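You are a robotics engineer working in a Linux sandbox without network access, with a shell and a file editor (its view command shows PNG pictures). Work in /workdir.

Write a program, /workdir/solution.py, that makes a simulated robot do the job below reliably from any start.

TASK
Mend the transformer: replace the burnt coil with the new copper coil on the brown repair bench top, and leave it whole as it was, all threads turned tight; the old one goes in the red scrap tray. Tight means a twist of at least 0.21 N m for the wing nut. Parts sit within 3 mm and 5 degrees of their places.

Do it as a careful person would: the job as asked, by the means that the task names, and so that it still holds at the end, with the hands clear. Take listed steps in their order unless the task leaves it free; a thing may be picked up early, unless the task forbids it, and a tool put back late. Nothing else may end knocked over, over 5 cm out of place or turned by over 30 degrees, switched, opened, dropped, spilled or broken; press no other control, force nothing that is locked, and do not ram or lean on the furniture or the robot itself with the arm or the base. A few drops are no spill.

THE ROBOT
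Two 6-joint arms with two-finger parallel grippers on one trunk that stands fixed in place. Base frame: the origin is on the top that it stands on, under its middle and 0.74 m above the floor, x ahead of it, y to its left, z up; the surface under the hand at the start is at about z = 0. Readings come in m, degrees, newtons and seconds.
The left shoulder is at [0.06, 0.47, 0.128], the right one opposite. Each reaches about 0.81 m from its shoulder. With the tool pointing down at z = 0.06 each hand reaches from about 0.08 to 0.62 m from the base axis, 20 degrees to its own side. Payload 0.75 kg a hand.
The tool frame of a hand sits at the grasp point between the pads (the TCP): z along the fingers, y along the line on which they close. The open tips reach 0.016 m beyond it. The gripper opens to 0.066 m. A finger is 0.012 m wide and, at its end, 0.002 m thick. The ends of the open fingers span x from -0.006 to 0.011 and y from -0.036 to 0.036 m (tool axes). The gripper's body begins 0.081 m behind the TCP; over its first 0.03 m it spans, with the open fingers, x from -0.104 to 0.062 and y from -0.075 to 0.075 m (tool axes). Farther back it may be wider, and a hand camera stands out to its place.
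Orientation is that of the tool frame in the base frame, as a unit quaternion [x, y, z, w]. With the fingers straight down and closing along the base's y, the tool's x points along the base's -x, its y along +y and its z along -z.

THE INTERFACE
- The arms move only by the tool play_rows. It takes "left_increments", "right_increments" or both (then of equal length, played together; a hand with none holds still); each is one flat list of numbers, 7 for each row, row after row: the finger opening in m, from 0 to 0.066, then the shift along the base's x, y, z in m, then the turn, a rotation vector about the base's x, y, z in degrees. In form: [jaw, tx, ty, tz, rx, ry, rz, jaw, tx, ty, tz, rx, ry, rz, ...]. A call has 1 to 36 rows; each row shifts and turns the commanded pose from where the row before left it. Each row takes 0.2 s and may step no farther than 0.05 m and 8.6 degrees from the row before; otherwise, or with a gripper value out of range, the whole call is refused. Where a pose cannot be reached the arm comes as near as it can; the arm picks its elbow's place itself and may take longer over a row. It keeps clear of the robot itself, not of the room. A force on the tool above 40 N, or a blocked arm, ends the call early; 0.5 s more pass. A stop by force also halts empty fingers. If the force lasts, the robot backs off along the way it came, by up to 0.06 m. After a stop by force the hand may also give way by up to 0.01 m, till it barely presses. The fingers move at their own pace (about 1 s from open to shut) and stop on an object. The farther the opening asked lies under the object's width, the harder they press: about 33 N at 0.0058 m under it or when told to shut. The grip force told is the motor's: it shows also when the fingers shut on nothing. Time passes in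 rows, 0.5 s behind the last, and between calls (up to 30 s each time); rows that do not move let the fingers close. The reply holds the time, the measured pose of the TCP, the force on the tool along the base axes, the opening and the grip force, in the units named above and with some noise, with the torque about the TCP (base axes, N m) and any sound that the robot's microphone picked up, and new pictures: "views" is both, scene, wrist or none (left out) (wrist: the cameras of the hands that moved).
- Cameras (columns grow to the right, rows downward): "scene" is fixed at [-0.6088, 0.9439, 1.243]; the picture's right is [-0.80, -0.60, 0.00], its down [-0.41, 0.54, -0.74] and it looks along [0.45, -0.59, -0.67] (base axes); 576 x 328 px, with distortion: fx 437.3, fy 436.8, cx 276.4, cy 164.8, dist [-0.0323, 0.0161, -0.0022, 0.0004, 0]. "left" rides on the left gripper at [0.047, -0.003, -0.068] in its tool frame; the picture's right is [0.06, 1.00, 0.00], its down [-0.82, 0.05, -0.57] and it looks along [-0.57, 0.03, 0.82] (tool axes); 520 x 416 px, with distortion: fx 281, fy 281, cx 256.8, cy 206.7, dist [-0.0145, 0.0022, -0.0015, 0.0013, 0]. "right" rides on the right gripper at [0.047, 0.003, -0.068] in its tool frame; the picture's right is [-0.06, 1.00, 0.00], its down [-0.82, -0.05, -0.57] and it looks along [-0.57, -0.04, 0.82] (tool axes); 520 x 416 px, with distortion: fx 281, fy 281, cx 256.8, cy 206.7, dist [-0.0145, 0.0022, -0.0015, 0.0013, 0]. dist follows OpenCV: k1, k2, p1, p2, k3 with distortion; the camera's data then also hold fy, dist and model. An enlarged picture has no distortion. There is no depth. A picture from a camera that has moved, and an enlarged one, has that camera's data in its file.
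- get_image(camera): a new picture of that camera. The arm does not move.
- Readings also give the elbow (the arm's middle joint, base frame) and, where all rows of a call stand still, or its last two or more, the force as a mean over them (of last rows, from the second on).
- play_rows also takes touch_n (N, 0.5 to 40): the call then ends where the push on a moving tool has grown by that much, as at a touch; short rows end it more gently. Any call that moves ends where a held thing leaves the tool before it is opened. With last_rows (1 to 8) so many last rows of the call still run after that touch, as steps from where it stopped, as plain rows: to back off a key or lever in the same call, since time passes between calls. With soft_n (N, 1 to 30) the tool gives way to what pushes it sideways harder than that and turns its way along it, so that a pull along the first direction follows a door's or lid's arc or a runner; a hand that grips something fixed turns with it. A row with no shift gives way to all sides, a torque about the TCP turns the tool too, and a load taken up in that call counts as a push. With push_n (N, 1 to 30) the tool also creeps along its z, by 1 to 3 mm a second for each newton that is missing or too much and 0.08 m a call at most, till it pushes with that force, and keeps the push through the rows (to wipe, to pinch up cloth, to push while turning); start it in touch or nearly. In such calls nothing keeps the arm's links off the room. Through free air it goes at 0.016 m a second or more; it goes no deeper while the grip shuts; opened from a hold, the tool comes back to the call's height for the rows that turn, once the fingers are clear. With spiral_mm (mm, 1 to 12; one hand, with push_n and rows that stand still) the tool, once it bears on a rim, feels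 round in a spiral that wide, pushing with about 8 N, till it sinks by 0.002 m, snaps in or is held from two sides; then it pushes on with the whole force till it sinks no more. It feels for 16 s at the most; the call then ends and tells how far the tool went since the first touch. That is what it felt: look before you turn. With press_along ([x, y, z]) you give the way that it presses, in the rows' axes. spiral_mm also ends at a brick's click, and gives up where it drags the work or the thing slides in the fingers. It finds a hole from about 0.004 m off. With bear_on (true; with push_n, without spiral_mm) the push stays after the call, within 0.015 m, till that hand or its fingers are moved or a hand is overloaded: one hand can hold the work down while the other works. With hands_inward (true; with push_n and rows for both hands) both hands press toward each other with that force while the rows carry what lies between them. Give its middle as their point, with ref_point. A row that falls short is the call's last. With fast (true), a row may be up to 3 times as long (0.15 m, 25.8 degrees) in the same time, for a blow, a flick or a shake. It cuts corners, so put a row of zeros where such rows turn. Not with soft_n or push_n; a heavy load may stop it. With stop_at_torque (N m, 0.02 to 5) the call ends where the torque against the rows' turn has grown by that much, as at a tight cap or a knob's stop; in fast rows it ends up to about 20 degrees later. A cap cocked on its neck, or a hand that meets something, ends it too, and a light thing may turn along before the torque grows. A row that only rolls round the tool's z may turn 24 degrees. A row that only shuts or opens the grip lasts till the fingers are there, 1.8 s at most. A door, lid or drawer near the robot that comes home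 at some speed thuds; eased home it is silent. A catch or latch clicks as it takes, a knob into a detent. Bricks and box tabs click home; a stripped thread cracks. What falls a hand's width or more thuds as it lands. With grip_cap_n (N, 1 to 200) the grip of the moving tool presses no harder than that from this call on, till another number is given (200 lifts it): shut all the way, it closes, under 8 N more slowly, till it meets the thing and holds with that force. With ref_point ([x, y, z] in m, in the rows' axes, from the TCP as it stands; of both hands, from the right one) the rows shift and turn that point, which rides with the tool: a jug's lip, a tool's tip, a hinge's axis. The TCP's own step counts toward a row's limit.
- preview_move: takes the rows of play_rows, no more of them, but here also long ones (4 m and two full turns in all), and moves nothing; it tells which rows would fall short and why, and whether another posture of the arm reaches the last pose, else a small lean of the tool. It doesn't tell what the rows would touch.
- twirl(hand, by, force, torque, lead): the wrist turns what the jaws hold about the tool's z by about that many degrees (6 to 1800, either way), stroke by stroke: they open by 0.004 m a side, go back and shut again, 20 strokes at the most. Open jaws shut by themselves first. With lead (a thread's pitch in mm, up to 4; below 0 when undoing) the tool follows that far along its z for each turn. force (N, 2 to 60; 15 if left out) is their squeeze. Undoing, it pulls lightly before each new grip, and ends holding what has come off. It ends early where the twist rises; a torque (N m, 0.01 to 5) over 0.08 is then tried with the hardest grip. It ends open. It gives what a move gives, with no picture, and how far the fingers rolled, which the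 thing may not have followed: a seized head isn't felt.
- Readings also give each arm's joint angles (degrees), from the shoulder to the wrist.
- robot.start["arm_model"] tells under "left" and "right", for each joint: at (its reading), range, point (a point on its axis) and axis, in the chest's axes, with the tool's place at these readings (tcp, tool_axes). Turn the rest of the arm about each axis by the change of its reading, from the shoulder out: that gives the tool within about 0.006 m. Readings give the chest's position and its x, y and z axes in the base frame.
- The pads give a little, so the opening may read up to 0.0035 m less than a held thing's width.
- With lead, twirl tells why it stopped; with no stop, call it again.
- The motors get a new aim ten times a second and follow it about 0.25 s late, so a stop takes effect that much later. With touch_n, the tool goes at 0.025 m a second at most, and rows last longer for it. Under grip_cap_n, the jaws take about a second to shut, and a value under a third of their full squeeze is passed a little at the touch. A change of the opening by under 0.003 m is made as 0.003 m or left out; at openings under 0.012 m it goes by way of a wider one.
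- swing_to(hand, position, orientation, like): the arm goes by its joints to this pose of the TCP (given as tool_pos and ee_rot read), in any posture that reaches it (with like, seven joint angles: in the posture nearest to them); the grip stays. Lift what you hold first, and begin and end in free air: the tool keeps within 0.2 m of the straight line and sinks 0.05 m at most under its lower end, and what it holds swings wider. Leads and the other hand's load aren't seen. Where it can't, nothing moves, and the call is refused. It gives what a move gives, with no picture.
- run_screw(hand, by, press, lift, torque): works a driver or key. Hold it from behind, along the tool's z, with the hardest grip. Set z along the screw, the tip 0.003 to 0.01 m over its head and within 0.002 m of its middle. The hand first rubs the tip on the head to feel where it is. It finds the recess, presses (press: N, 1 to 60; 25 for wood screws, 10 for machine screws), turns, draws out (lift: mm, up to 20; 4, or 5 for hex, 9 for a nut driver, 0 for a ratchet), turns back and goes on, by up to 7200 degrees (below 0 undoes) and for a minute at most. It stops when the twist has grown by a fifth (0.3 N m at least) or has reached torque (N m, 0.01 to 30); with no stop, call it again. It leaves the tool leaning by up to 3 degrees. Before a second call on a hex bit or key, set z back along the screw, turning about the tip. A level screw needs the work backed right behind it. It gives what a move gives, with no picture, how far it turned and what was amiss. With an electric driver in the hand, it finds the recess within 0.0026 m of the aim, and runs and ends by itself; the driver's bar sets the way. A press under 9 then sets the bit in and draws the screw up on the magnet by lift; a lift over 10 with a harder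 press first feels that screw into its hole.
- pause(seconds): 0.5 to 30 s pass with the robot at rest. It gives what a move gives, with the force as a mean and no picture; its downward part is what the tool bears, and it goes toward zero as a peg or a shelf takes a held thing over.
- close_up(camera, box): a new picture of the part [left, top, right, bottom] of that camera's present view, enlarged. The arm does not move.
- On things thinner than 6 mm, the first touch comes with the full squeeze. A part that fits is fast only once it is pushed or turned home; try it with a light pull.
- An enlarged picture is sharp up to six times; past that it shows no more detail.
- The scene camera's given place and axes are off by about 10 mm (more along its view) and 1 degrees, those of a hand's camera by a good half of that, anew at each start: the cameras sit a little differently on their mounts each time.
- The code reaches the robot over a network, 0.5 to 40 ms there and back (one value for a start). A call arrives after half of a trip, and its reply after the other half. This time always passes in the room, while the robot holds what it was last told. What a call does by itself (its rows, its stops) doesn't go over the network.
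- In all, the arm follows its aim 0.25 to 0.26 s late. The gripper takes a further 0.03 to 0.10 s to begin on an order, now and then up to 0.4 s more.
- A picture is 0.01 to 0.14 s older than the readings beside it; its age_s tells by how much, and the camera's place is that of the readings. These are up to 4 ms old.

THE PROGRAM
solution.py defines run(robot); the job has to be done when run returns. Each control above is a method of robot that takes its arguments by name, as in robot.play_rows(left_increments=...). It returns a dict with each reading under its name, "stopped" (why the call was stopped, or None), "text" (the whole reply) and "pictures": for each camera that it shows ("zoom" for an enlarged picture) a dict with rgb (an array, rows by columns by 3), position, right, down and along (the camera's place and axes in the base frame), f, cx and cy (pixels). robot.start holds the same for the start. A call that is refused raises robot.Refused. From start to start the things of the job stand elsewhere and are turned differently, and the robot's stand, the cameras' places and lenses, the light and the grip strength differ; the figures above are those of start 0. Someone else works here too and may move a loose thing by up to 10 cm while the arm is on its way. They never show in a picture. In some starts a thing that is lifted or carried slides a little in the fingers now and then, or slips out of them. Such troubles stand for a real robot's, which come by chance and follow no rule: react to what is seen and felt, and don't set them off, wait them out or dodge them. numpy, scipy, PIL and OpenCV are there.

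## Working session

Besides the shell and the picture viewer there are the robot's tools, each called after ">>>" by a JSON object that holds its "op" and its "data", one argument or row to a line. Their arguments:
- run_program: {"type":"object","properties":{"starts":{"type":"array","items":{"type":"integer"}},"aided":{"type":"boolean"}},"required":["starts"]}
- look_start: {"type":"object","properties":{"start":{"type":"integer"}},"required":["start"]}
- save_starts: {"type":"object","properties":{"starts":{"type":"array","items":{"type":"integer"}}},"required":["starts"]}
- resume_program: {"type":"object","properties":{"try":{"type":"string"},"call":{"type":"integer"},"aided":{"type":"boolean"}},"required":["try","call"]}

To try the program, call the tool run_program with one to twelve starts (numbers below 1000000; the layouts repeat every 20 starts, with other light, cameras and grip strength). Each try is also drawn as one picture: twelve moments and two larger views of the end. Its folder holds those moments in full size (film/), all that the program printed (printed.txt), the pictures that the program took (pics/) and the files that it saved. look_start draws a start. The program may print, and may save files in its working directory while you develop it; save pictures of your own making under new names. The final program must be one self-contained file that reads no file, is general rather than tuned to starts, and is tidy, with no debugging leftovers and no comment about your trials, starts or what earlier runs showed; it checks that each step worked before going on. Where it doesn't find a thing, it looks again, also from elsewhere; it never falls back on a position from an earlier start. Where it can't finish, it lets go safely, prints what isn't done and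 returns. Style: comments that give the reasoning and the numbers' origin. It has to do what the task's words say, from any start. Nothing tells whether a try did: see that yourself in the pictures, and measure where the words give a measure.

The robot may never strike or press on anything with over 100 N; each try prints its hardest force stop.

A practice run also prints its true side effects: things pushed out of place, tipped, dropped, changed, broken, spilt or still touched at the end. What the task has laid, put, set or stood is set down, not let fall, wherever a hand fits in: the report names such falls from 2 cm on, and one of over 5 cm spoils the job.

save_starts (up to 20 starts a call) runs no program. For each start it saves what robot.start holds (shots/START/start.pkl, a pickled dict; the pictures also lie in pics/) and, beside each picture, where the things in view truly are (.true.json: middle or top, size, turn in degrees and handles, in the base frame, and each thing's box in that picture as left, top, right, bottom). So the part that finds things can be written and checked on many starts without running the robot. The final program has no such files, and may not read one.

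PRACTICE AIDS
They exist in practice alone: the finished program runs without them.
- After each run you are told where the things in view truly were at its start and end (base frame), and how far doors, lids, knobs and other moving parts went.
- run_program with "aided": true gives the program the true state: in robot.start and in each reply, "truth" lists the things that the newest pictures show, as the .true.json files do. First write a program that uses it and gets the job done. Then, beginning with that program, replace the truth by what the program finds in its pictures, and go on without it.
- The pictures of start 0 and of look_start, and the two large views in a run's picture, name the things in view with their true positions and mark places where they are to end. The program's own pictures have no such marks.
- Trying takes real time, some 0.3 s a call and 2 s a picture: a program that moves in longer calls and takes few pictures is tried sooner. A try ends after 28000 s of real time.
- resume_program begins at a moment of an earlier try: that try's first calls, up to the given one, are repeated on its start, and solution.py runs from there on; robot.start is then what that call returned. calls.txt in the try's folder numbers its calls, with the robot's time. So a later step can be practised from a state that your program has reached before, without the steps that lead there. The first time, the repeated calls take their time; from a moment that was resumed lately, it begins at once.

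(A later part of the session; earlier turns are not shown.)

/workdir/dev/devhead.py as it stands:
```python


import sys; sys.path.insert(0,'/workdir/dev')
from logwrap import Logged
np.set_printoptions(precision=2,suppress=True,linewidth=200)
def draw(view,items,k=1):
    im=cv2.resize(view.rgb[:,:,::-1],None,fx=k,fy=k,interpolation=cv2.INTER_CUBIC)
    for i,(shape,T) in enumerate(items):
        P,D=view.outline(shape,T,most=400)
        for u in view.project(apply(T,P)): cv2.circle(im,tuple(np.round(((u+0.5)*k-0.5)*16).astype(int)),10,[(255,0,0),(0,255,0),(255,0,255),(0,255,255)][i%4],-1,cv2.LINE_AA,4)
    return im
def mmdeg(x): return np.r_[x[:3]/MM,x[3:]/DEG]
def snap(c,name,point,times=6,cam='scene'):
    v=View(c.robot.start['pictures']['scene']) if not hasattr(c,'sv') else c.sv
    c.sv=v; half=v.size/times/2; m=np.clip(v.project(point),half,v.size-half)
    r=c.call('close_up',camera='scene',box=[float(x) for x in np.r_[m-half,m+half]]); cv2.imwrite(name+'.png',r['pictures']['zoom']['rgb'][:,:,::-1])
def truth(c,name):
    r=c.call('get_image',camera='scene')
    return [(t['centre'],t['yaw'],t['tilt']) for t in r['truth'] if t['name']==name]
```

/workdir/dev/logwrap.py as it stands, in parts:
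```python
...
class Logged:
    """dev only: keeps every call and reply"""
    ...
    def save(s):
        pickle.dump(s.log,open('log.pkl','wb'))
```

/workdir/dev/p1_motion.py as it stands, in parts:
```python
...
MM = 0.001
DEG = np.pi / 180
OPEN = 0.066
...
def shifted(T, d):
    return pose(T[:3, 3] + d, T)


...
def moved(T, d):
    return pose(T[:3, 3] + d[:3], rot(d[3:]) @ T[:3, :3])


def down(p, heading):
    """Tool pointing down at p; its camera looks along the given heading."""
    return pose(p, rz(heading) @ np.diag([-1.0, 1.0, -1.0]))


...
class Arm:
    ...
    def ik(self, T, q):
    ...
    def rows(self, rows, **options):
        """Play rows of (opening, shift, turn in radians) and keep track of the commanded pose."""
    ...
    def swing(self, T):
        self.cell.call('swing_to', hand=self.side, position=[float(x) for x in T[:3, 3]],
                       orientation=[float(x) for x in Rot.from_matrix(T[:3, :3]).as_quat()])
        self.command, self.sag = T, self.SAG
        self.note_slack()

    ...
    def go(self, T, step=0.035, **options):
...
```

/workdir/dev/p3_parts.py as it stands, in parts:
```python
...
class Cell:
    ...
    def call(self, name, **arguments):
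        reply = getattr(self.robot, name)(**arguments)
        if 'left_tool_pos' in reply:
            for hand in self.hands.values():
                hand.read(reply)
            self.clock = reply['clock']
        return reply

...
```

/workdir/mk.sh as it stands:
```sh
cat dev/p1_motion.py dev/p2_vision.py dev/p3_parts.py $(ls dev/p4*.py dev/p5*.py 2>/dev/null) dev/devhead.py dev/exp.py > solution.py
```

>>> {"op": "run_program", "data": {
  "starts": [3]
}}

```text
start 3: the program ran to its end; ended at 120 s after 75 calls; force stops 0; side effects: none; picture: runs/013_start3/film.png
truly, at the start (base frame, m): copper coil middle [0.155, 0.015, 0.056], turned -90.0 degrees; copper coil middle [0.052, -0.159, 0.03], turned -130.0 degrees; copper coil middle [0.155, -0.095, 0.056], turned -90.0 degrees; laminated bar middle [0.155, -0.04, 0.088], turned -90.0 degrees; clamp channel middle [0.155, -0.04, 0.093], turned -90.0 degrees; wing nut middle [0.155, 0.046, 0.107], turned -90.0 degrees; wing nut middle [0.155, -0.126, 0.107], turned -90.0 degrees; burnt coil middle [0.155, -0.04, 0.056], turned -90.0 degrees; red scrap tray top [0.185, 0.235, 0.004], turned -90.0 degrees; leaflet middle [0.406, -0.135, 0.133], turned -106.0 degrees; red scrap tray middle [0.185, 0.235, 0.015], turned -90.0 degrees; transformer core middle [0.155, -0.04, 0.057], turned -90.0 degrees
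truly, at the end (base frame, m): copper coil middle [0.155, 0.015, 0.056], turned -90.0 degrees; copper coil middle [0.052, -0.159, 0.03], turned -130.0 degrees; copper coil middle [0.155, -0.095, 0.056], turned -90.0 degrees; laminated bar middle [0.155, -0.04, 0.088], turned -90.0 degrees; clamp channel middle [0.155, -0.04, 0.093], turned -90.0 degrees; wing nut middle [0.155, 0.046, 0.107], turned -90.0 degrees; wing nut middle [0.155, -0.126, 0.107], turned -90.0 degrees; burnt coil middle [0.155, -0.04, 0.056], turned -90.0 degrees; red scrap tray top [0.185, 0.235, 0.004], turned -90.0 degrees; transformer core middle [0.155, -0.04, 0.057], turned -90.0 degrees; red scrap tray middle [0.185, 0.235, 0.015], turned -90.0 degrees; leaflet middle [0.406, -0.135, 0.133], turned -106.0 degrees
 2 K [-0.22  0.23 -2.13  0.31  1.06 -0.46] e [-0.15 -0.03 -1.87  0.41  1.06 -0.15] mm [-0.   -0.01  9.7 ]
B 3 K [-0.11  0.26 -0.82  0.02  0.32 -0.35] e [ 0.02 -0.11 -0.07  0.01  0.01 -0.13] mm [-0.2 -0.   1.4]
B 4 K [-0.12  0.34 -0.77  0.01  0.32 -0.26] e [-0.07 -0.1  -0.18  0.02  0.02 -0.26] mm [0.59 0.08 1.79]
B 5 K [-0.07  0.4  -0.65  0.    0.3  -0.08] e [-0.03 -0.11 -0.63  0.01  0.48  0.14] mm [ 0.09 -0.57  4.18]
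B 6 K [-0.06  0.48 -0.21 -0.01 -0.03 -0.18] e [ 0.12 -0.06  0.4  -0.21 -0.28  0.14] mm [-0.4   0.16 -1.51]
B 7 K [-0.14  0.52 -0.49  0.14  0.17 -0.28] e [ 0.1  -0.02  0.07  0.08  0.09  0.19] mm [-1.31 -0.27 -0.22]
   later [0.11 0.   0.1  0.08 0.02 0.2 ] [-1.31 -0.07 -0.52]
C 0 K [0. 0. 0. 0. 0. 0.] e [ 0.26 -0.    0.82 -0.21 -0.33  0.25] mm [-1.8 -0.3 -4.1]
C 1 K [-0.26  0.   -0.82  0.21  0.33 -0.25] e [-0.    0.01 -0.18  0.11 -0.11 -0.13] mm [-0.21  0.79  0.79]
C 2 K [-0.26 -0.01 -0.64  0.1   0.43 -0.12] e [-0.02  0.06 -0.99  0.    0.74  0.35] mm [ 0.09 -0.52  4.4 ]
C 3 K [-0.25 -0.05  0.04  0.1  -0.09 -0.36] e [ 0.    0.02 -0.21 -0.13  0.14 -0.12] mm [ 0.39 -0.12  0.9 ]
C 4 K [-0.25 -0.06  0.19  0.18 -0.19 -0.28] e [-0.08  0.19 -1.2   0.12  0.66 -0.12] mm [0.4 0.3 4.3]
C 5 K [-0.19 -0.19  1.03  0.1  -0.65 -0.19] e [-0.07  0.33 -0.12 -0.18  0.09 -0.11] mm [ 1.27  0.13 -2.41]
C 6 K [-0.14 -0.42  1.11  0.22 -0.71 -0.12] e [-0.18  0.21  2.2   0.16 -1.09 -0.24] mm [  0.97  -0.96 -13.01]
C 7 K [-0.02 -0.57 -0.43  0.11  0.05  0.05] e [ 0.17 -0.59 -0.23  0.11  0.17  0.38] mm [-2.02 -0.57  6.59]
   later [ 0.14 -0.6  -0.22  0.11  0.18  0.37] [-1.82 -0.66  6.59]
D 0 K [0. 0. 0. 0. 0. 0.] e [ 0.02  0.06 -0.45 -0.08  0.28 -0.11] mm [ 0.1  -0.01  1.7 ]
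D 1 K [-0.02 -0.06  0.45  0.08 -0.28  0.11] e [-0.08  0.03  0.94  0.2  -0.59  0.1 ] mm [ 0.1   0.09 -5.  ]
D 2 K [ 0.06 -0.09 -0.49 -0.11  0.31  0.01] e [ 0.01  0.01  0.02 -0.17  0.18 -0.15] mm [ 0.39 -0.71 -0.2 ]
D 3 K [ 0.06 -0.1  -0.5   0.01  0.18  0.12] e [ 0.02  0.22 -0.18 -0.01  0.08  0.05] mm [-0.11  0.39 -1.1 ]
D 4 K [ 0.04 -0.25 -0.38  0.01  0.13  0.08] e [-0.01 -0.17  0.59  0.15 -0.56  0.06] mm [-0.31  0.57 -1.41]
D 5 K [ 0.05 -0.13 -0.79 -0.1   0.52  0.04] e [ 0.11  0.01 -0.55 -0.07  0.38  0.11] mm [-0.83 -0.11  2.69]
D 6 K [-0.03 -0.14 -0.41 -0.04  0.25 -0.04] e [ 0.01 -0.11 -0.05  0.    0.2   0.14] mm [-0.22 -0.72  1.28]
D 7 K [-0.04 -0.06 -0.37 -0.05  0.11 -0.14] e [ 0.13  0.89 -0.93 -0.01  0.67  0.03] mm [-1.03  0.81 -3.6 ]
   later [ 0.11  0.88 -0.95 -0.02  0.67  0.02] [-0.83  0.81 -3.41]
```

```bash
cd /workdir; cat runs/013_start3/printed.txt | head -48
```

```text
A 0 K [0. 0. 0. 0. 0. 0.] e [ 0.3   0.24 -0.09 -0.1   0.12  0.29] mm [-1.4   0.51 -1.  ]
A 1 K [-0.3  -0.24  0.09  0.1  -0.12 -0.29] e [-0.27 -0.31  0.48 -0.07 -0.41 -0.15] mm [ 1.7 -1.2 -0.6]
A 2 K [-0.03  0.07 -0.39  0.18  0.29 -0.13] e [-0.01 -0.31 -0.02  0.13  0.14  0.16] mm [-0.51 -0.7   1.99]
A 3 K [-0.03  0.29 -0.37  0.09  0.2  -0.24] e [ 0.27 -0.32 -0.32  0.08 -0.   -0.05] mm [-1.71  1.2   3.6 ]
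A 4 K [-0.21  0.51 -0.14  0.03  0.2  -0.21] e [ 0.07 -0.08 -0.38 -0.18  0.2   0.08] mm [0.31 0.7  2.51]
A 5 K [-0.26  0.57  0.13  0.15  0.06 -0.26] e [-0.13 -0.25  0.14 -0.05  0.11  0.2 ] mm [ 0.76 -1.42  0.77]
A 6 K [-0.17  0.74  0.03  0.19 -0.02 -0.4 ] e [ 0.13 -0.19  0.13  0.02  0.1  -0.01] mm [-1.05 -0.94  0.46]
A 7 K [-0.26  0.87 -0.07  0.18 -0.08 -0.39] e [ 0.19 -0.04  0.2  -0.18 -0.09  0.2 ] mm [-0.64 -0.43 -0.83]
   later [ 0.15  0.    0.23 -0.1  -0.14  0.19] [-0.65 -0.33 -1.22]
B 0 K [0. 0. 0. 0. 0. 0.] e [ 0.25 -0.71  0.34 -0.1  -0.23  0.27] mm [-1.4  -1.21  2.5 ]
B 1 K [-0.25  0.71 -0.34  0.1   0.23 -0.27] e [ 0.01  0.09 -0.65 -0.18  0.37  0.05] mm [0.79 1.29 2.8 ]
B 2 K [-0.26  0.61  0.31  0.28 -0.14 -0.32] e [-0.18  0.08 -0.04  0.11 -0.08 -0.28] mm [ 0.79  0.4  -0.31]
B 3 K [-0.14  0.55  0.34  0.21 -0.08 -0.12] e [ 0.03  0.09 -0.36  0.01  0.43 -0.07] mm [-0.21  0.09  1.29]
B 4 K [-0.16  0.49  0.59  0.2  -0.38 -0.07] e [ 0.03  0.12 -0.11 -0.17 -0.03  0.37] mm [ 0.5   0.6  -0.19]
B 5 K [-0.19  0.4   0.66  0.32 -0.36 -0.33] e [-0.01  0.01  0.21  0.13 -0.21 -0.18] mm [-0.4  -0.01 -1.14]
B 6 K [-0.18  0.39  0.52  0.23 -0.22 -0.21] e [ 0.08  0.01  0.35 -0.01 -0.11  0.36] mm [-0.6  -0.92 -1.85]
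B 7 K [-0.23  0.39  0.27  0.24 -0.14 -0.46] e [-0.18  0.07 -0.44  0.15  0.16 -0.37] mm [0.79 1.19 1.85]
   later [-0.18  0.12 -0.4   0.14  0.18 -0.37] [0.79 0.99 1.36]
C 0 K [0. 0. 0. 0. 0. 0.] e [ 0.28  0.21 -0.44 -0.33  0.29  0.47] mm [-0.41  1.09  1.  ]
C 1 K [-0.28 -0.21  0.44  0.33 -0.29 -0.47] e [ 0.1   0.02 -0.17  0.1  -0.06 -0.05] mm [-0.81  1.09  0.8 ]
C 2 K [-0.39 -0.23  0.61  0.22 -0.23 -0.43] e [-0.19 -0.05  0.12 -0.02 -0.01 -0.06] mm [ 1.09 -0.72 -0.31]
C 3 K [-0.26 -0.19  0.53  0.24 -0.22 -0.38] e [-0.   -0.08  0.11 -0.09 -0.11  0.17] mm [ 0.3  -0.2  -0.09]
C 4 K [-0.26 -0.14  0.45  0.3  -0.15 -0.5 ] e [-0.22 -0.08  0.12  0.08  0.05 -0.54] mm [ 0.89 -0.92 -0.1 ]
C 5 K [-0.11 -0.08  0.37  0.25 -0.18 -0.12] e [-0.01 -0.17 -0.18 -0.08  0.15  0.16] mm [ 0.33 -0.09  1.94]
C 6 K [-0.1   0.04  0.49  0.31 -0.28 -0.24] e [-0.03 -0.19  0.03  0.19 -0.11  0.05] mm [-0.47  0.12  1.04]
C 7 K [-0.08  0.18  0.47  0.17 -0.21 -0.27] e [-0.06 -0.19  0.43 -0.02 -0.09  0.08] mm [ 0.13 -1.68 -1.07]
   later [-0.07 -0.18  0.49  0.   -0.14  0.07] [ 0.14 -1.79 -1.46]
D 0 K [0. 0. 0. 0. 0. 0.] e [-0.1  -0.15  0.29 -0.22 -0.02 -0.18] mm [ 1.09 -1.51 -0.59]
D 1 K [ 0.1   0.15 -0.29  0.22  0.02  0.18] e [ 0.27  0.12 -0.45 -0.03  0.06  0.18] mm [-1.21  1.99  1.6 ]
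D 2 K [-0.17  0.03  0.16  0.24 -0.04 -0.  ] e [-0.34  0.13 -0.13  0.19  0.27 -0.22] mm [ 1.29 -0.51 -0.1 ]
D 3 K [ 0.06 -0.06  0.25  0.11 -0.23  0.15] e [ 0.1  -0.01  0.03 -0.15 -0.14  0.18] mm [-0.    0.39 -0.1 ]
D 4 K [-0.   -0.06  0.23  0.21 -0.13  0.02] e [ 0.05  0.06 -0.07  0.17  0.1   0.18] mm [-0.89  0.19 -0.01]
D 5 K [-0.04 -0.1   0.28  0.09 -0.2  -0.1 ] e [-0.14 -0.31  0.39 -0.07 -0.32 -0.29] mm [ 0.9  -1.03 -0.14]
D 6 K [0.05 0.12 0.01 0.14 0.02 0.1 ] e [-0.2   0.02  0.06  0.1  -0.15 -0.32] mm [ 0.9   0.16 -0.44]
D 7 K [ 0.19  0.1  -0.03  0.07  0.13  0.32] e [ 0.06 -0.04  0.05 -0.12  0.19  0.1 ] mm [-0.1  -0.93 -0.05]
   later [ 0.05 -0.06  0.09 -0.12  0.17  0.09] [-0.1  -1.04 -0.14]
A 0 K [0. 0. 0. 0. 0. 0.] e [ 0.26  0.14 -0.49 -0.2   0.26  0.43] mm [-1.62  0.58  1.19]
A 1 K [-0.26 -0.14  0.49  0.2  -0.26 -0.43] e [-0.18  0.06  1.15  0.09 -0.72 -0.26] mm [ 1.39 -0.11 -6.3 ]
A 2 K [-0.07 -0.2  -0.65  0.11  0.46 -0.17] e [ 0.09  0.11  0.1  -0.21 -0.01  0.15] mm [-0.11 -0.02 -1.51]
A 3 K [-0.13 -0.27 -0.72  0.26  0.47 -0.27] e [-0.11  0.08 -0.43  0.09  0.43 -0.29] mm [ 0.6  -0.62  1.39]
A 4 K [-0.06 -0.33 -0.42  0.2   0.17 -0.07] e [-0.08  0.11 -0.9  -0.06  0.35 -0.11] mm [1.1  0.58 3.5 ]
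A 5 K [-0.   -0.41  0.21  0.24 -0.08  0.01] e [ 0.06  0.21  1.8  -0.02 -1.14 -0.07] mm [ -0.46   0.36 -11.02]
A 6 K [-0.04 -0.56 -1.05  0.25  0.72  0.06] e [-0.14  0.2  -0.3   0.1   0.08  0.02] mm [ 1.03  0.42 -0.33]
A 7 K [ 0.05 -0.7  -0.84  0.19  0.66  0.04] e [-0.1   0.16 -0.62  0.02  0.51  0.09] mm [ 0.83 -0.46  1.68]
   later [-0.12  0.11 -0.51  0.04  0.45  0.08] [ 0.93 -0.55  1.58]
B 0 K [0. 0. 0. 0. 0. 0.] e [-0.09 -0.14  1.61 -0.01 -0.95  0.07] mm [ 0.79 -0.43 -6.8 ]
B 1 K [ 0.09  0.14 -1.61  0.01  0.95 -0.07] e [ 0.31 -0.09  0.52 -0.31 -0.11  0.38] mm [-1.9  -0.51 -1.8 ]
B 2 K [-0.22  0.23 -2.13  0.31  1.06 -0.46] e [-0.15 -0.03 -1.87  0.41  1.06 -0.15] mm [-0.   -0.01  9.7 ]
```

```bash
cd /workdir; cat > dev/exp.py <<'E'
def run(robot):
    robot=Logged(robot); c=Cell(robot)
    try:
        a=c.hands['right']; a.go(shifted(a.T,[-0.03,0,0.03])); T=down([0.06,-0.1,0.25],np.pi/2); a.swing(T)
        def show(tag):
            print(tag,'%.2f'%c.clock,(a.q-q0)/DEG,a.force,a.torque)
        q0=a.ik(T,a.q)
        c.call('pause',seconds=25); show('pause')
        Z=np.r_[OPEN,np.zeros(6)]
        def step(i,v): 
            r=Z.copy(); r[1+i]=v; a.rows([r,Z,Z]); show('%d %+.2f'%(i,v/(MM if i<3 else DEG)))
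        for amp in (0.1,0.4,1.0):
            for k in range(8): step(1,(-1)**k*amp*MM)
        for k in range(15): step(1,0.2*MM)
        for k in range(15): step(1,-0.2*MM)
        for k in range(8): step(5,(-1)**k*3*DEG)
        for k in range(12): step(5,0.2*DEG)
    finally:
        robot.save()
E
sh mk.sh
```

```text
(no output)
```

>>> {"op": "run_program", "data": {
  "starts": [3]
}}

```text
start 3: the program ran to its end; ended at 112 s after 77 calls; force stops 0; side effects: none; picture: runs/014_start3/film.png
truly, at the start (base frame, m): copper coil middle [0.155, 0.015, 0.056], turned -90.0 degrees; copper coil middle [0.052, -0.159, 0.03], turned -130.0 degrees; copper coil middle [0.155, -0.095, 0.056], turned -90.0 degrees; laminated bar middle [0.155, -0.04, 0.088], turned -90.0 degrees; clamp channel middle [0.155, -0.04, 0.093], turned -90.0 degrees; wing nut middle [0.155, 0.046, 0.107], turned -90.0 degrees; wing nut middle [0.155, -0.126, 0.107], turned -90.0 degrees; burnt coil middle [0.155, -0.04, 0.056], turned -90.0 degrees; red scrap tray top [0.185, 0.235, 0.004], turned -90.0 degrees; leaflet middle [0.406, -0.135, 0.133], turned -106.0 degrees; red scrap tray middle [0.185, 0.235, 0.015], turned -90.0 degrees; transformer core middle [0.155, -0.04, 0.057], turned -90.0 degrees
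truly, at the end (base frame, m): copper coil middle [0.155, 0.015, 0.056], turned -90.0 degrees; copper coil middle [0.052, -0.159, 0.03], turned -130.0 degrees; copper coil middle [0.155, -0.095, 0.056], turned -90.0 degrees; laminated bar middle [0.155, -0.04, 0.088], turned -90.0 degrees; clamp channel middle [0.155, -0.04, 0.093], turned -90.0 degrees; wing nut middle [0.155, 0.046, 0.107], turned -90.0 degrees; wing nut middle [0.155, -0.126, 0.107], turned -90.0 degrees; burnt coil middle [0.155, -0.04, 0.056], turned -90.0 degrees; red scrap tray top [0.185, 0.235, 0.004], turned -90.0 degrees; transformer core middle [0.155, -0.04, 0.057], turned -90.0 degrees; red scrap tray middle [0.185, 0.235, 0.015], turned -90.0 degrees; leaflet middle [0.406, -0.135, 0.133], turned -106.0 degrees
-0.19  0.12  0.19] [ 0.1   0.63 -1.01] [ 0.1  -0.03  0.  ]
1 -0.20 82.80 [ 0.07  1.15 -0.18 -0.19  0.13  0.19] [-0.03  2.89  1.27] [0.11 0.01 0.03]
1 -0.20 83.90 [ 0.07  1.14 -0.15 -0.19  0.13  0.19] [-0.4   3.39  1.29] [ 0.06  0.   -0.03]
1 -0.20 85.10 [ 0.07  1.13 -0.14 -0.22  0.14  0.19] [0.   3.33 1.57] [0.1  0.02 0.  ]
1 -0.20 86.20 [ 0.07  1.14 -0.13 -0.22  0.13  0.19] [0.04 2.8  0.93] [0.11 0.   0.  ]
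1 -0.20 87.30 [ 0.13  1.11 -0.09 -0.2   0.11  0.21] [0.14 4.52 2.57] [0.   0.   0.01]
1 -0.20 88.50 [ 0.14  1.1  -0.07 -0.2   0.12  0.21] [-0.42  4.66  2.45] [0.01 0.02 0.03]
1 -0.20 89.60 [ 0.14  1.1  -0.04 -0.2   0.12  0.21] [0.01 4.38 2.33] [ 0.    0.   -0.01]
5 +3.00 90.80 [ 0.1   1.11 -0.03 -0.07  0.14 -2.52] [-0.4   4.13  1.84] [ 0.08 -0.08  0.  ]
5 -3.00 91.90 [ 0.1   1.09  0.02 -0.11  0.15 -0.17] [0.38 6.77 3.63] [-0.17  0.05  0.05]
5 +3.00 93.10 [ 0.1   1.06  0.06 -0.03  0.14 -2.59] [-0.83  4.33  2.15] [ 0.07 -0.08 -0.04]
5 -3.00 94.20 [ 0.11  1.07  0.23 -0.    0.06 -0.23] [-0.2   7.84  5.07] [-0.31  0.09  0.  ]
5 +3.00 95.30 [ 0.12  1.06  0.27 -0.11  0.04 -2.45] [0.12 6.89 3.62] [-0.16  0.1  -0.03]
5 -3.00 96.50 [ 0.11  1.05  0.29 -0.09  0.04 -0.23] [0.31 3.61 1.76] [-0.11  0.04  0.06]
5 +3.00 97.60 [ 0.07  1.03  0.32 -0.24 -0.02 -2.63] [-0.03  4.38  2.19] [-0.14  0.1  -0.03]
5 -3.00 98.80 [-0.08  1.02  0.33 -0.09  0.05 -0.42] [-0.38  0.03 -1.25] [-0.16  0.1   0.04]
5 +0.20 99.90 [-0.09  0.99  0.38 -0.09  0.01 -0.31] [0.14 6.69 3.81] [-0.18  0.08  0.07]
5 +0.20 101.00 [-0.07  1.02  0.36 -0.1  -0.01 -0.18] [0.51 6.69 4.53] [-0.29  0.11  0.03]
5 +0.20 102.20 [-0.    1.    0.42 -0.19 -0.13 -0.34] [0.4  6.26 4.33] [-0.29  0.09 -0.02]
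5 +0.20 103.30 [ 0.01  0.98  0.45 -0.19 -0.17 -0.33] [0.48 2.98 1.1 ] [-0.07  0.07 -0.01]
5 +0.20 104.50 [ 0.05  0.99  0.41 -0.12 -0.12 -0.63] [-0.46 -1.88 -3.35] [ 0.31 -0.08 -0.04]
5 +0.20 105.60 [ 0.02  0.98  0.4  -0.13 -0.12 -0.95] [ 0.15  0.28 -0.52] [-0.12  0.07 -0.06]
5 +0.20 106.80 [ 0.02  0.98  0.42 -0.13 -0.11 -0.95] [-0.09  6.55  3.6 ] [-0.16  0.08 -0.05]
5 +0.20 107.90 [ 0.02  0.96  0.42 -0.01 -0.1  -1.25] [-0.37 -2.06 -2.89] [ 0.29 -0.09 -0.02]
5 +0.20 109.10 [ 0.02  0.96  0.42 -0.07 -0.1  -1.44] [0.22 6.55 3.63] [-0.17  0.05 -0.05]
5 +0.20 110.20 [ 0.02  0.96  0.45 -0.07 -0.09 -1.44] [-0.02  6.08  3.23] [-0.18  0.05 -0.03]
5 +0.20 111.30 [ 0.04  0.93  0.48 -0.13 -0.11 -1.74] [-0.33  3.89  1.72] [-0.14  0.06  0.  ]
5 +0.20 112.50 [ 0.03  0.91  0.53 -0.18 -0.13 -1.99] [0.22 6.9  3.74] [-0.2   0.08 -0.01]
```

```bash
cd /workdir; cat runs/014_start3/printed.txt | head -48
```

```text
pause 28.00 [ 0.02  1.52  0.25 -0.1   0.09  0.23] [0.19 7.21 1.68] [-0.09  0.02 -0.03]
1 +0.10 29.10 [ 0.02  1.5   0.25 -0.1   0.1   0.23] [0.11 4.13 0.26] [-0.07  0.   -0.04]
1 -0.10 30.20 [ 0.02  1.49  0.24 -0.1   0.11  0.23] [0.55 6.73 1.75] [-0.08  0.07  0.01]
1 +0.10 31.40 [ 0.03  1.46  0.28 -0.09  0.09  0.23] [0.09 6.72 1.74] [0.   0.05 0.01]
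1 -0.10 32.50 [ 0.03  1.43  0.31 -0.09  0.08  0.23] [-0.12  7.15  3.04] [-0.23  0.03 -0.05]
1 +0.10 33.70 [ 0.03  1.42  0.32 -0.09  0.09  0.23] [0.08 3.68 0.79] [-0.17  0.   -0.03]
1 -0.10 34.80 [ 0.03  1.41  0.31 -0.09  0.09  0.23] [0.35 3.69 0.76] [-0.18  0.06 -0.02]
1 +0.10 36.00 [ 0.05  1.38  0.33 -0.09  0.05  0.24] [0.22 3.56 0.59] [-0.16  0.02 -0.02]
1 -0.10 37.10 [ 0.05  1.37  0.35 -0.09 -0.    0.24] [-0.17  7.45  3.68] [-0.32  0.04 -0.01]
1 +0.40 38.20 [ 0.06  1.34  0.38 -0.11 -0.02  0.24] [0.66 8.31 3.27] [-0.07  0.04 -0.03]
1 -0.40 39.40 [ 0.06  1.32  0.42 -0.11 -0.04  0.24] [0.18 5.61 1.47] [-0.03  0.01 -0.01]
1 +0.40 40.50 [ 0.06  1.31  0.37 -0.11  0.01  0.24] [-0.17 -0.26 -1.92] [ 0.02  0.   -0.01]
1 -0.40 41.70 [ 0.06  1.29  0.37 -0.11  0.02  0.24] [-0.32  3.95  0.17] [0.02 0.03 0.  ]
1 +0.40 42.80 [ 0.1   1.24  0.34 -0.13  0.02  0.26] [-0.1  -1.21 -3.76] [ 0.26  0.03 -0.05]
1 -0.40 43.90 [ 0.08  1.25  0.3  -0.1   0.06  0.19] [-0.47  0.74 -1.91] [ 0.12  0.03 -0.02]
1 +0.40 45.10 [ 0.07  1.25  0.27 -0.1   0.06  0.19] [-0.51  0.8  -1.77] [ 0.09  0.05 -0.04]
1 -0.40 46.20 [ 0.05  1.21  0.29 -0.07  0.02  0.18] [-0.31  0.6  -1.26] [ 0.12  0.01 -0.02]
1 +1.00 47.40 [ 0.01  1.22  0.21 -0.1   0.07  0.16] [-0.17 -3.51 -5.11] [ 0.28  0.04 -0.02]
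1 -1.00 48.50 [ 0.01  1.23  0.15 -0.1   0.11  0.16] [-0.35 -1.58 -2.24] [ 0.08  0.02 -0.01]
1 +1.00 49.60 [ 0.01  1.2   0.16 -0.1   0.07  0.16] [-0.14 -1.34 -2.32] [ 0.05  0.01 -0.02]
1 -1.00 50.80 [ 0.01  1.19  0.15 -0.1   0.08  0.16] [-0.12  2.86  0.91] [-0.17  0.02 -0.03]
1 +1.00 51.90 [ 0.01  1.19  0.13 -0.1   0.07  0.16] [-0.16 -1.29 -2.58] [ 0.21  0.02 -0.04]
1 -1.00 53.10 [ 0.01  1.18  0.12 -0.1   0.08  0.16] [-0.25  2.62 -0.39] [0.11 0.01 0.03]
1 +1.00 54.20 [ 0.01  1.18  0.11 -0.1   0.08  0.16] [ 0.13 -3.21 -4.04] [0.21 0.   0.  ]
1 -1.00 55.40 [-0.01  1.17  0.1  -0.1   0.09  0.16] [-0.31  4.91  2.17] [-0.12  0.   -0.01]
1 +0.20 56.50 [ 0.01  1.17  0.13 -0.1   0.09  0.16] [0.35 2.44 0.58] [-0.03  0.03 -0.02]
1 +0.20 57.60 [ 0.08  1.16  0.12 -0.09  0.1   0.19] [ 0.29  2.38 -0.21] [ 0.16  0.02 -0.01]
1 +0.20 58.80 [ 0.08  1.16  0.12 -0.09  0.1   0.19] [0.47 2.28 0.54] [-0.03 -0.01 -0.02]
1 +0.20 59.90 [ 0.12  1.12  0.16 -0.08  0.09  0.21] [0.46 2.26 0.63] [-0.04  0.    0.04]
1 +0.20 61.10 [ 0.12  1.11  0.15 -0.08  0.09  0.21] [ 0.13 -0.41 -1.01] [-0.02  0.03  0.01]
1 +0.20 62.20 [ 0.12  1.12  0.13 -0.08  0.09  0.21] [-0.22 -0.82 -1.02] [-0.03  0.04 -0.01]
1 +0.20 63.40 [ 0.11  1.09  0.15 -0.08  0.05  0.2 ] [-0.41 -0.97 -1.36] [0.09 0.02 0.03]
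1 +0.20 64.50 [ 0.11  1.11  0.1  -0.08  0.08  0.2 ] [ 0.15 -1.12 -1.48] [0.04 0.01 0.02]
1 +0.20 65.60 [ 0.09  1.1   0.09 -0.09  0.08  0.2 ] [ 0.47 -4.48 -3.62] [0.19 0.03 0.  ]
1 +0.20 66.80 [ 0.11  1.1   0.06 -0.08  0.08  0.2 ] [ 0.41 -4.72 -4.15] [ 0.15  0.02 -0.01]
1 +0.20 67.90 [ 0.11  1.11 -0.   -0.08  0.11  0.2 ] [ 0.28 -3.9  -3.88] [0.14 0.02 0.01]
1 +0.20 69.10 [ 0.09  1.12 -0.02 -0.09  0.11  0.2 ] [-0.87 -2.91 -2.42] [-0.03 -0.02 -0.03]
1 +0.20 70.20 [ 0.06  1.11 -0.08 -0.1   0.11  0.18] [-0.6  -6.84 -4.49] [ 0.1   0.   -0.03]
1 +0.20 71.30 [ 0.07  1.13 -0.14 -0.13  0.11  0.19] [-0.2  -4.57 -2.38] [-0.07 -0.01 -0.01]
1 +0.20 72.50 [ 0.07  1.15 -0.18 -0.13  0.13  0.19] [ 0.16 -4.27 -2.35] [-0.08  0.02 -0.02]
1 -0.20 73.60 [ 0.05  1.16 -0.19 -0.14  0.12  0.18] [-0.5  -2.29 -1.21] [-0.02  0.03 -0.04]
1 -0.20 74.80 [ 0.05  1.15 -0.2  -0.14  0.12  0.18] [-0.63 -2.05 -0.97] [-0.01  0.01 -0.03]
1 -0.20 75.90 [ 0.03  1.16 -0.19 -0.15  0.12  0.17] [-0.04  0.26  0.5 ] [-0.05 -0.01  0.  ]
1 -0.20 77.10 [ 0.02  1.16 -0.19 -0.12  0.12  0.17] [-0.21  0.21  0.39] [-0.07  0.   -0.02]
1 -0.20 78.20 [ 0.02  1.16 -0.19 -0.12  0.12  0.17] [-0.37  0.14  0.34] [-0.05  0.01  0.01]
1 -0.20 79.40 [ 0.02  1.16 -0.19 -0.12  0.12  0.17] [ 0.4   0.25 -0.48] [ 0.14  0.01 -0.03]
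1 -0.20 80.50 [ 0.06  1.16 -0.19 -0.2   0.12  0.18] [ 0.48  0.1  -0.96] [0.16 0.03 0.02]
1 -0.20 81.60 [ 0.07  1.16 -0.19 -0.19  0.12  0.19] [ 0.1   0.63 -1.01] [ 0.1  -0.03  0.  ]
```

```bash
cd /workdir; cat > dev/exp.py <<'E'
def run(robot):
    robot=Logged(robot); c=Cell(robot)
    try:
        a=c.hands['right']; a.go(shifted(a.T,[-0.03,0,0.03])); T=down([0.06,-0.1,0.25],np.pi/2); a.swing(shifted(T,[0,0,-0.02])); a.swing(T)
        def show(tag):
            print(tag,'%.2f'%c.clock,(a.q-q0)/DEG,a.force,a.torque)
        q0=a.ik(T,a.q)
        c.call('pause',seconds=15); show('pause')
        Z=np.r_[OPEN,np.zeros(6)]
        def step(i,v): 
            d=np.zeros(6); d[i]=v; a.swing(moved(a.command,d)); t=c.clock; c.call('pause',seconds=0.5); show('S %d %+.2f'%(i,v/(MM if i<3 else DEG)))
        for amp in (0.1,1.0):
            for k in range(6): step(1,(-1)**k*amp*MM)
        for k in range(12): step(1,0.2*MM)
        for k in range(12): step(1,-0.2*MM)
        for k in range(10): step(5,0.2*DEG)
        for k in range(14): step(0,0.3*MM)
        def step(i,v): 
            r=Z.copy(); r[1+i]=v; a.rows([r,Z,Z],touch_n=35); show('T %d %+.2f'%(i,v/(MM if i<3 else DEG)))
        for k in range(8): step(1,(-1)**k*0.1*MM)
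        for k in range(8): step(5,0.2*DEG)
    finally:
        robot.save()
E
sh mk.sh
```

```text
(no output)
```

>>> {"op": "run_program", "data": {
  "starts": [3]
}}

```text
start 3: the program ran to its end; ended at 144 s after 140 calls; force stops 0; side effects: none; picture: runs/015_start3/film.png
truly, at the start (base frame, m): copper coil middle [0.155, 0.015, 0.056], turned -90.0 degrees; copper coil middle [0.052, -0.159, 0.03], turned -130.0 degrees; copper coil middle [0.155, -0.095, 0.056], turned -90.0 degrees; laminated bar middle [0.155, -0.04, 0.088], turned -90.0 degrees; clamp channel middle [0.155, -0.04, 0.093], turned -90.0 degrees; wing nut middle [0.155, 0.046, 0.107], turned -90.0 degrees; wing nut middle [0.155, -0.126, 0.107], turned -90.0 degrees; burnt coil middle [0.155, -0.04, 0.056], turned -90.0 degrees; red scrap tray top [0.185, 0.235, 0.004], turned -90.0 degrees; leaflet middle [0.406, -0.135, 0.133], turned -106.0 degrees; red scrap tray middle [0.185, 0.235, 0.015], turned -90.0 degrees; transformer core middle [0.155, -0.04, 0.057], turned -90.0 degrees
truly, at the end (base frame, m): copper coil middle [0.155, 0.015, 0.056], turned -90.0 degrees; copper coil middle [0.052, -0.159, 0.03], turned -130.0 degrees; copper coil middle [0.155, -0.095, 0.056], turned -90.0 degrees; laminated bar middle [0.155, -0.04, 0.088], turned -90.0 degrees; clamp channel middle [0.155, -0.04, 0.093], turned -90.0 degrees; wing nut middle [0.155, 0.046, 0.107], turned -90.0 degrees; wing nut middle [0.155, -0.126, 0.107], turned -90.0 degrees; burnt coil middle [0.155, -0.04, 0.056], turned -90.0 degrees; red scrap tray top [0.185, 0.235, 0.004], turned -90.0 degrees; transformer core middle [0.155, -0.04, 0.057], turned -90.0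 degrees; red scrap tray middle [0.185, 0.235, 0.015], turned -90.0 degrees; leaflet middle [0.406, -0.135, 0.133], turned -106.0 degrees
 -1.55] [-0.6   3.82  2.67] [-0.19  0.02 -0.03]
S 0 +0.30 109.60 [-0.03  0.88  0.36 -0.21  0.02 -1.65] [-0.47  0.1  -0.7 ] [ 0.    0.02 -0.08]
S 0 +0.30 111.40 [-0.04  0.87  0.35 -0.21  0.03 -1.65] [-0.48  0.19 -0.43] [-0.01  0.04  0.  ]
S 0 +0.30 113.20 [-0.05  0.86  0.34 -0.22  0.01 -1.66] [-0.52  0.52 -0.56] [-0.02  0.05 -0.03]
S 0 +0.30 115.00 [-0.16  0.85  0.35 -0.22  0.02 -1.82] [-0.66  2.1   1.46] [-0.17  0.04 -0.04]
S 0 +0.30 116.80 [-0.18  0.86  0.36 -0.22  0.01 -1.83] [-0.76  1.59  1.23] [-0.15  0.04 -0.04]
S 0 +0.30 118.50 [-0.18  0.86  0.36 -0.24  0.01 -1.89] [-0.3   1.31  0.93] [-0.12  0.04  0.01]
S 0 +0.30 120.30 [-0.48  0.86  0.3  -0.11 -0.02 -2.56] [-0.34 -1.56 -1.81] [ 0.13 -0.08 -0.02]
S 0 +0.30 122.10 [-0.5   0.85  0.29 -0.08 -0.02 -2.57] [-0.22 -1.44 -1.42] [ 0.11 -0.07 -0.03]
S 0 +0.30 123.90 [-0.53  0.84  0.3  -0.09 -0.01 -2.64] [-0.84  0.56 -0.45] [ 0.12 -0.07 -0.01]
S 0 +0.30 125.70 [-0.53  0.83  0.32 -0.09  0.   -2.64] [-0.58  0.31 -0.23] [ 0.14 -0.02 -0.04]
T 1 +0.10 126.80 [-0.55  0.83  0.29 -0.07 -0.   -2.65] [-0.51 -2.06 -2.38] [ 0.16 -0.09 -0.04]
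T 1 -0.10 128.00 [-0.55  0.82  0.31 -0.07  0.01 -2.65] [0.05 3.2  1.68] [ 0.07 -0.07 -0.06]
T 1 +0.10 129.10 [-0.56  0.82  0.33 -0.05  0.01 -2.59] [-0.48  3.52  1.49] [ 0.08 -0.08 -0.02]
T 1 -0.10 130.20 [-0.56  0.81  0.32 -0.05  0.02 -2.59] [-0.32 -1.85 -1.8 ] [ 0.11 -0.06 -0.06]
T 1 +0.10 131.40 [-0.56  0.83  0.29 -0.05  0.06 -2.59] [-0.5  -1.57 -1.13] [ 0.15 -0.08 -0.02]
T 1 -0.10 132.60 [-0.57  0.86  0.24 -0.06  0.08 -2.59] [-0.5  -1.79 -1.2 ] [ 0.08 -0.08 -0.04]
T 1 +0.10 133.70 [-0.57  0.85  0.23 -0.06  0.09 -2.59] [-0.19 -1.37 -1.34] [ 0.1  -0.03 -0.06]
T 1 -0.10 134.80 [-0.57  0.85  0.26 -0.06  0.09 -2.59] [0.1  3.52 2.76] [-0.1  -0.08  0.  ]
T 5 +0.20 136.00 [-0.56  0.82  0.31 -0.05  0.03 -2.59] [0.13 3.16 2.43] [-0.13 -0.07 -0.02]
T 5 +0.20 137.10 [-0.6   0.81  0.33 -0.03  0.04 -2.67] [-0.29  1.77  0.37] [ 0.05 -0.07 -0.04]
T 5 +0.20 138.30 [-0.59  0.81  0.34 -0.1   0.01 -2.91] [0.15 3.02 2.63] [-0.31  0.09 -0.01]
T 5 +0.20 139.40 [-0.58  0.82  0.35 -0.1   0.   -2.9 ] [0.21 3.27 2.45] [-0.27  0.08 -0.05]
T 5 +0.20 140.60 [-0.61  0.83  0.32  0.01 -0.   -3.32] [-1.13 -2.07 -2.45] [ 0.13 -0.05 -0.03]
T 5 +0.20 141.70 [-0.62  0.81  0.36  0.01 -0.11 -3.72] [-0.5   5.12  3.31] [-0.03  0.09 -0.05]
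T 5 +0.20 142.80 [-0.65  0.79  0.36  0.03 -0.09 -3.73] [0.05 2.57 0.84] [-0.04  0.07 -0.03]
T 5 +0.20 144.00 [-0.76  0.81  0.26  0.11  0.02 -4.24] [-0.3  -5.73 -4.93] [ 0.31 -0.08 -0.05]
```

```bash
cd /workdir; cat runs/015_start3/printed.txt | head -52
```

```text
pause 18.80 [-0.01  1.5   0.34 -0.09 -0.    0.28] [ 0.06  2.75 -2.81] [ 0.14  0.01 -0.03]
S 1 +0.10 20.60 [-0.01  1.48  0.34 -0.09  0.02  0.28] [-0.08  3.69 -1.02] [ 0.13  0.04 -0.04]
S 1 -0.10 22.40 [-0.01  1.43  0.34 -0.09  0.02  0.28] [-0.26  3.87 -0.72] [ 0.13  0.01 -0.01]
S 1 +0.10 24.10 [-0.01  1.4   0.36 -0.09 -0.02  0.28] [-0.05  3.42 -0.78] [0.06 0.04 0.01]
S 1 -0.10 25.90 [-0.01  1.37  0.35 -0.09 -0.    0.28] [-0.25  3.45 -0.78] [0.07 0.01 0.  ]
S 1 +0.10 27.70 [-0.    1.36  0.33 -0.11  0.01  0.22] [-0.1   3.48 -0.56] [ 0.06  0.05 -0.03]
S 1 -0.10 29.50 [-0.    1.29  0.32 -0.11  0.02  0.22] [-0.14  3.62 -0.42] [ 0.05  0.04 -0.01]
S 1 +1.00 31.30 [-0.    1.27  0.29 -0.11  0.02  0.22] [ 0.01 -0.34 -2.27] [ 0.1   0.07 -0.08]
S 1 -1.00 33.00 [-0.    1.27  0.29 -0.11  0.02  0.22] [0.01 3.74 0.05] [ 0.07  0.02 -0.03]
S 1 +1.00 34.80 [ 0.01  1.24  0.26 -0.1   0.03  0.22] [ 0.32  0.15 -1.95] [ 0.15 -0.01  0.02]
S 1 -1.00 36.60 [ 0.01  1.23  0.28 -0.1   0.01  0.22] [-0.24  5.35  2.27] [-0.1   0.07  0.  ]
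S 1 +1.00 38.40 [ 0.01  1.21  0.26 -0.1   0.02  0.22] [ 0.02 -0.24 -2.08] [ 0.05  0.04 -0.03]
S 1 -1.00 40.20 [ 0.01  1.19  0.27 -0.1   0.03  0.22] [-0.1   5.27  1.65] [-0.05  0.   -0.02]
S 1 +0.20 42.00 [ 0.01  1.18  0.28 -0.1   0.04  0.22] [-0.15  4.57  1.15] [-0.01  0.05 -0.06]
S 1 +0.20 43.70 [ 0.01  1.18  0.27 -0.1   0.05  0.22] [ 0.09  1.58 -0.4 ] [-0.01  0.05  0.01]
S 1 +0.20 45.50 [ 0.02  1.17  0.26 -0.1   0.05  0.23] [ 0.37  1.77 -0.52] [ 0.02 -0.01  0.  ]
S 1 +0.20 47.30 [ 0.02  1.12  0.26 -0.1   0.03  0.23] [-0.18 -1.9  -3.02] [ 0.1   0.01 -0.01]
S 1 +0.20 49.10 [-0.    1.09  0.24 -0.11  0.01  0.22] [ 0.06 -1.48 -2.19] [ 0.1   0.03 -0.02]
S 1 +0.20 50.90 [-0.    1.11  0.18 -0.11  0.04  0.22] [-0.3  -1.04 -1.76] [0.06 0.07 0.01]
S 1 +0.20 52.60 [ 0.04  1.11  0.15 -0.13  0.07  0.23] [ 0.11 -0.9  -1.49] [ 0.11  0.04 -0.03]
S 1 +0.20 54.40 [ 0.04  1.12  0.13 -0.13  0.06  0.23] [ 0.26 -1.44 -1.78] [ 0.06  0.01 -0.01]
S 1 +0.20 56.20 [ 0.04  1.12  0.09 -0.13  0.1   0.23] [-0.22 -0.85 -1.5 ] [0.06 0.09 0.01]
S 1 +0.20 58.00 [-0.    1.1   0.03 -0.11  0.08  0.22] [ 0.26 -5.72 -4.84] [ 0.18  0.   -0.03]
S 1 +0.20 59.80 [-0.    1.11 -0.03 -0.11  0.11  0.22] [ 0.34 -4.54 -3.9 ] [0.15 0.04 0.01]
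S 1 +0.20 61.50 [ 0.02  1.1  -0.12 -0.1   0.11  0.23] [ 0.1  -4.26 -3.17] [0.08 0.02 0.01]
S 1 -0.20 63.30 [ 0.02  1.09 -0.15 -0.1   0.1   0.23] [ 0.08 -3.46 -2.62] [0.07 0.02 0.  ]
S 1 -0.20 65.10 [ 0.04  1.1  -0.17 -0.09  0.1   0.23] [ 0.19 -3.29 -2.21] [0.09 0.02 0.  ]
S 1 -0.20 66.90 [ 0.02  1.1  -0.17 -0.1   0.1   0.23] [-0.39  0.3   0.53] [-0.02 -0.04 -0.05]
S 1 -0.20 68.70 [ 0.02  1.1  -0.17 -0.1   0.09  0.23] [0.07 0.69 0.81] [-0.03  0.01 -0.05]
S 1 -0.20 70.50 [ 0.02  1.1  -0.17 -0.1   0.09  0.23] [-0.36  0.45  0.55] [-0.04  0.01  0.04]
S 1 -0.20 72.20 [ 0.02  1.1  -0.14 -0.09  0.1   0.17] [0.18 3.34 2.7 ] [-0.09  0.    0.01]
S 1 -0.20 74.00 [ 0.02  1.11 -0.11 -0.09  0.11  0.17] [-0.03  4.33  1.98] [ 0.03  0.01 -0.02]
S 1 -0.20 75.80 [ 0.02  1.1  -0.07 -0.09  0.12  0.17] [0.17 3.54 1.63] [ 0.05  0.03 -0.02]
S 1 -0.20 77.60 [ 0.02  1.09 -0.05 -0.09  0.12  0.17] [-0.01  3.25  1.39] [ 0.05 -0.01 -0.02]
S 1 -0.20 79.30 [ 0.02  1.08 -0.04 -0.09  0.13  0.17] [-0.08  2.7   0.69] [ 0.05  0.04 -0.02]
S 1 -0.20 81.10 [ 0.02  1.07  0.02 -0.09  0.1   0.17] [-0.04  5.59  3.38] [-0.09 -0.02  0.01]
S 1 -0.20 82.90 [-0.01  1.06  0.09 -0.1   0.12  0.16] [0.04 4.73 2.83] [-0.05  0.04  0.01]
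S 5 +0.20 84.70 [-0.02  1.04  0.14 -0.11  0.09  0.15] [0.01 4.02 2.06] [-0.08  0.   -0.01]
S 5 +0.20 86.50 [-0.04  1.05  0.15 -0.01  0.11 -0.22] [-0.69  3.94  2.09] [ 0.07 -0.07  0.01]
S 5 +0.20 88.30 [-0.    1.    0.23 -0.14  0.07 -0.46] [0.29 6.72 3.72] [-0.18  0.08 -0.01]
S 5 +0.20 90.00 [ 0.01  1.04  0.23 -0.1   0.07 -0.46] [-0.1   5.83  3.11] [-0.16  0.09 -0.01]
S 5 +0.20 91.80 [ 0.01  1.03  0.26 -0.1   0.09 -0.46] [0.11 5.03 2.29] [-0.11  0.08 -0.02]
S 5 +0.20 93.60 [ 0.    1.02  0.25 -0.14  0.06 -0.77] [ 0.35  0.88 -0.08] [-0.12  0.06 -0.03]
S 5 +0.20 95.40 [ 0.06  0.96  0.32 -0.21 -0.   -0.84] [0.32 3.34 1.61] [-0.11  0.06 -0.02]
S 5 +0.20 97.20 [ 0.07  0.99  0.25 -0.12  0.11 -1.18] [-0.27 -2.38 -2.93] [ 0.3  -0.05 -0.02]
S 5 +0.20 99.00 [ 0.08  0.97  0.25 -0.2   0.09 -1.42] [ 0.16  0.52 -0.16] [-0.04  0.09 -0.03]
S 5 +0.20 100.70 [ 0.09  0.98  0.23 -0.19  0.09 -1.42] [ 0.06  0.66 -0.08] [-0.08  0.06  0.  ]
S 0 +0.30 102.50 [ 0.09  0.95  0.24 -0.19  0.07 -1.42] [ 0.08  0.54 -0.14] [-0.05  0.06  0.  ]
S 0 +0.30 104.30 [ 0.08  0.95  0.26 -0.21  0.07 -1.54] [-0.36  5.24  3.87] [-0.25  0.06 -0.02]
S 0 +0.30 106.10 [ 0.07  0.91  0.34 -0.21  0.01 -1.55] [-0.42  4.4   2.92] [-0.23  0.07 -0.04]
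S 0 +0.30 107.90 [ 0.07  0.91  0.35 -0.21  0.   -1.55] [-0.6   3.82  2.67] [-0.19  0.02 -0.03]
S 0 +0.30 109.60 [-0.03  0.88  0.36 -0.21  0.02 -1.65] [-0.47  0.1  -0.7 ] [ 0.    0.02 -0.08]
```

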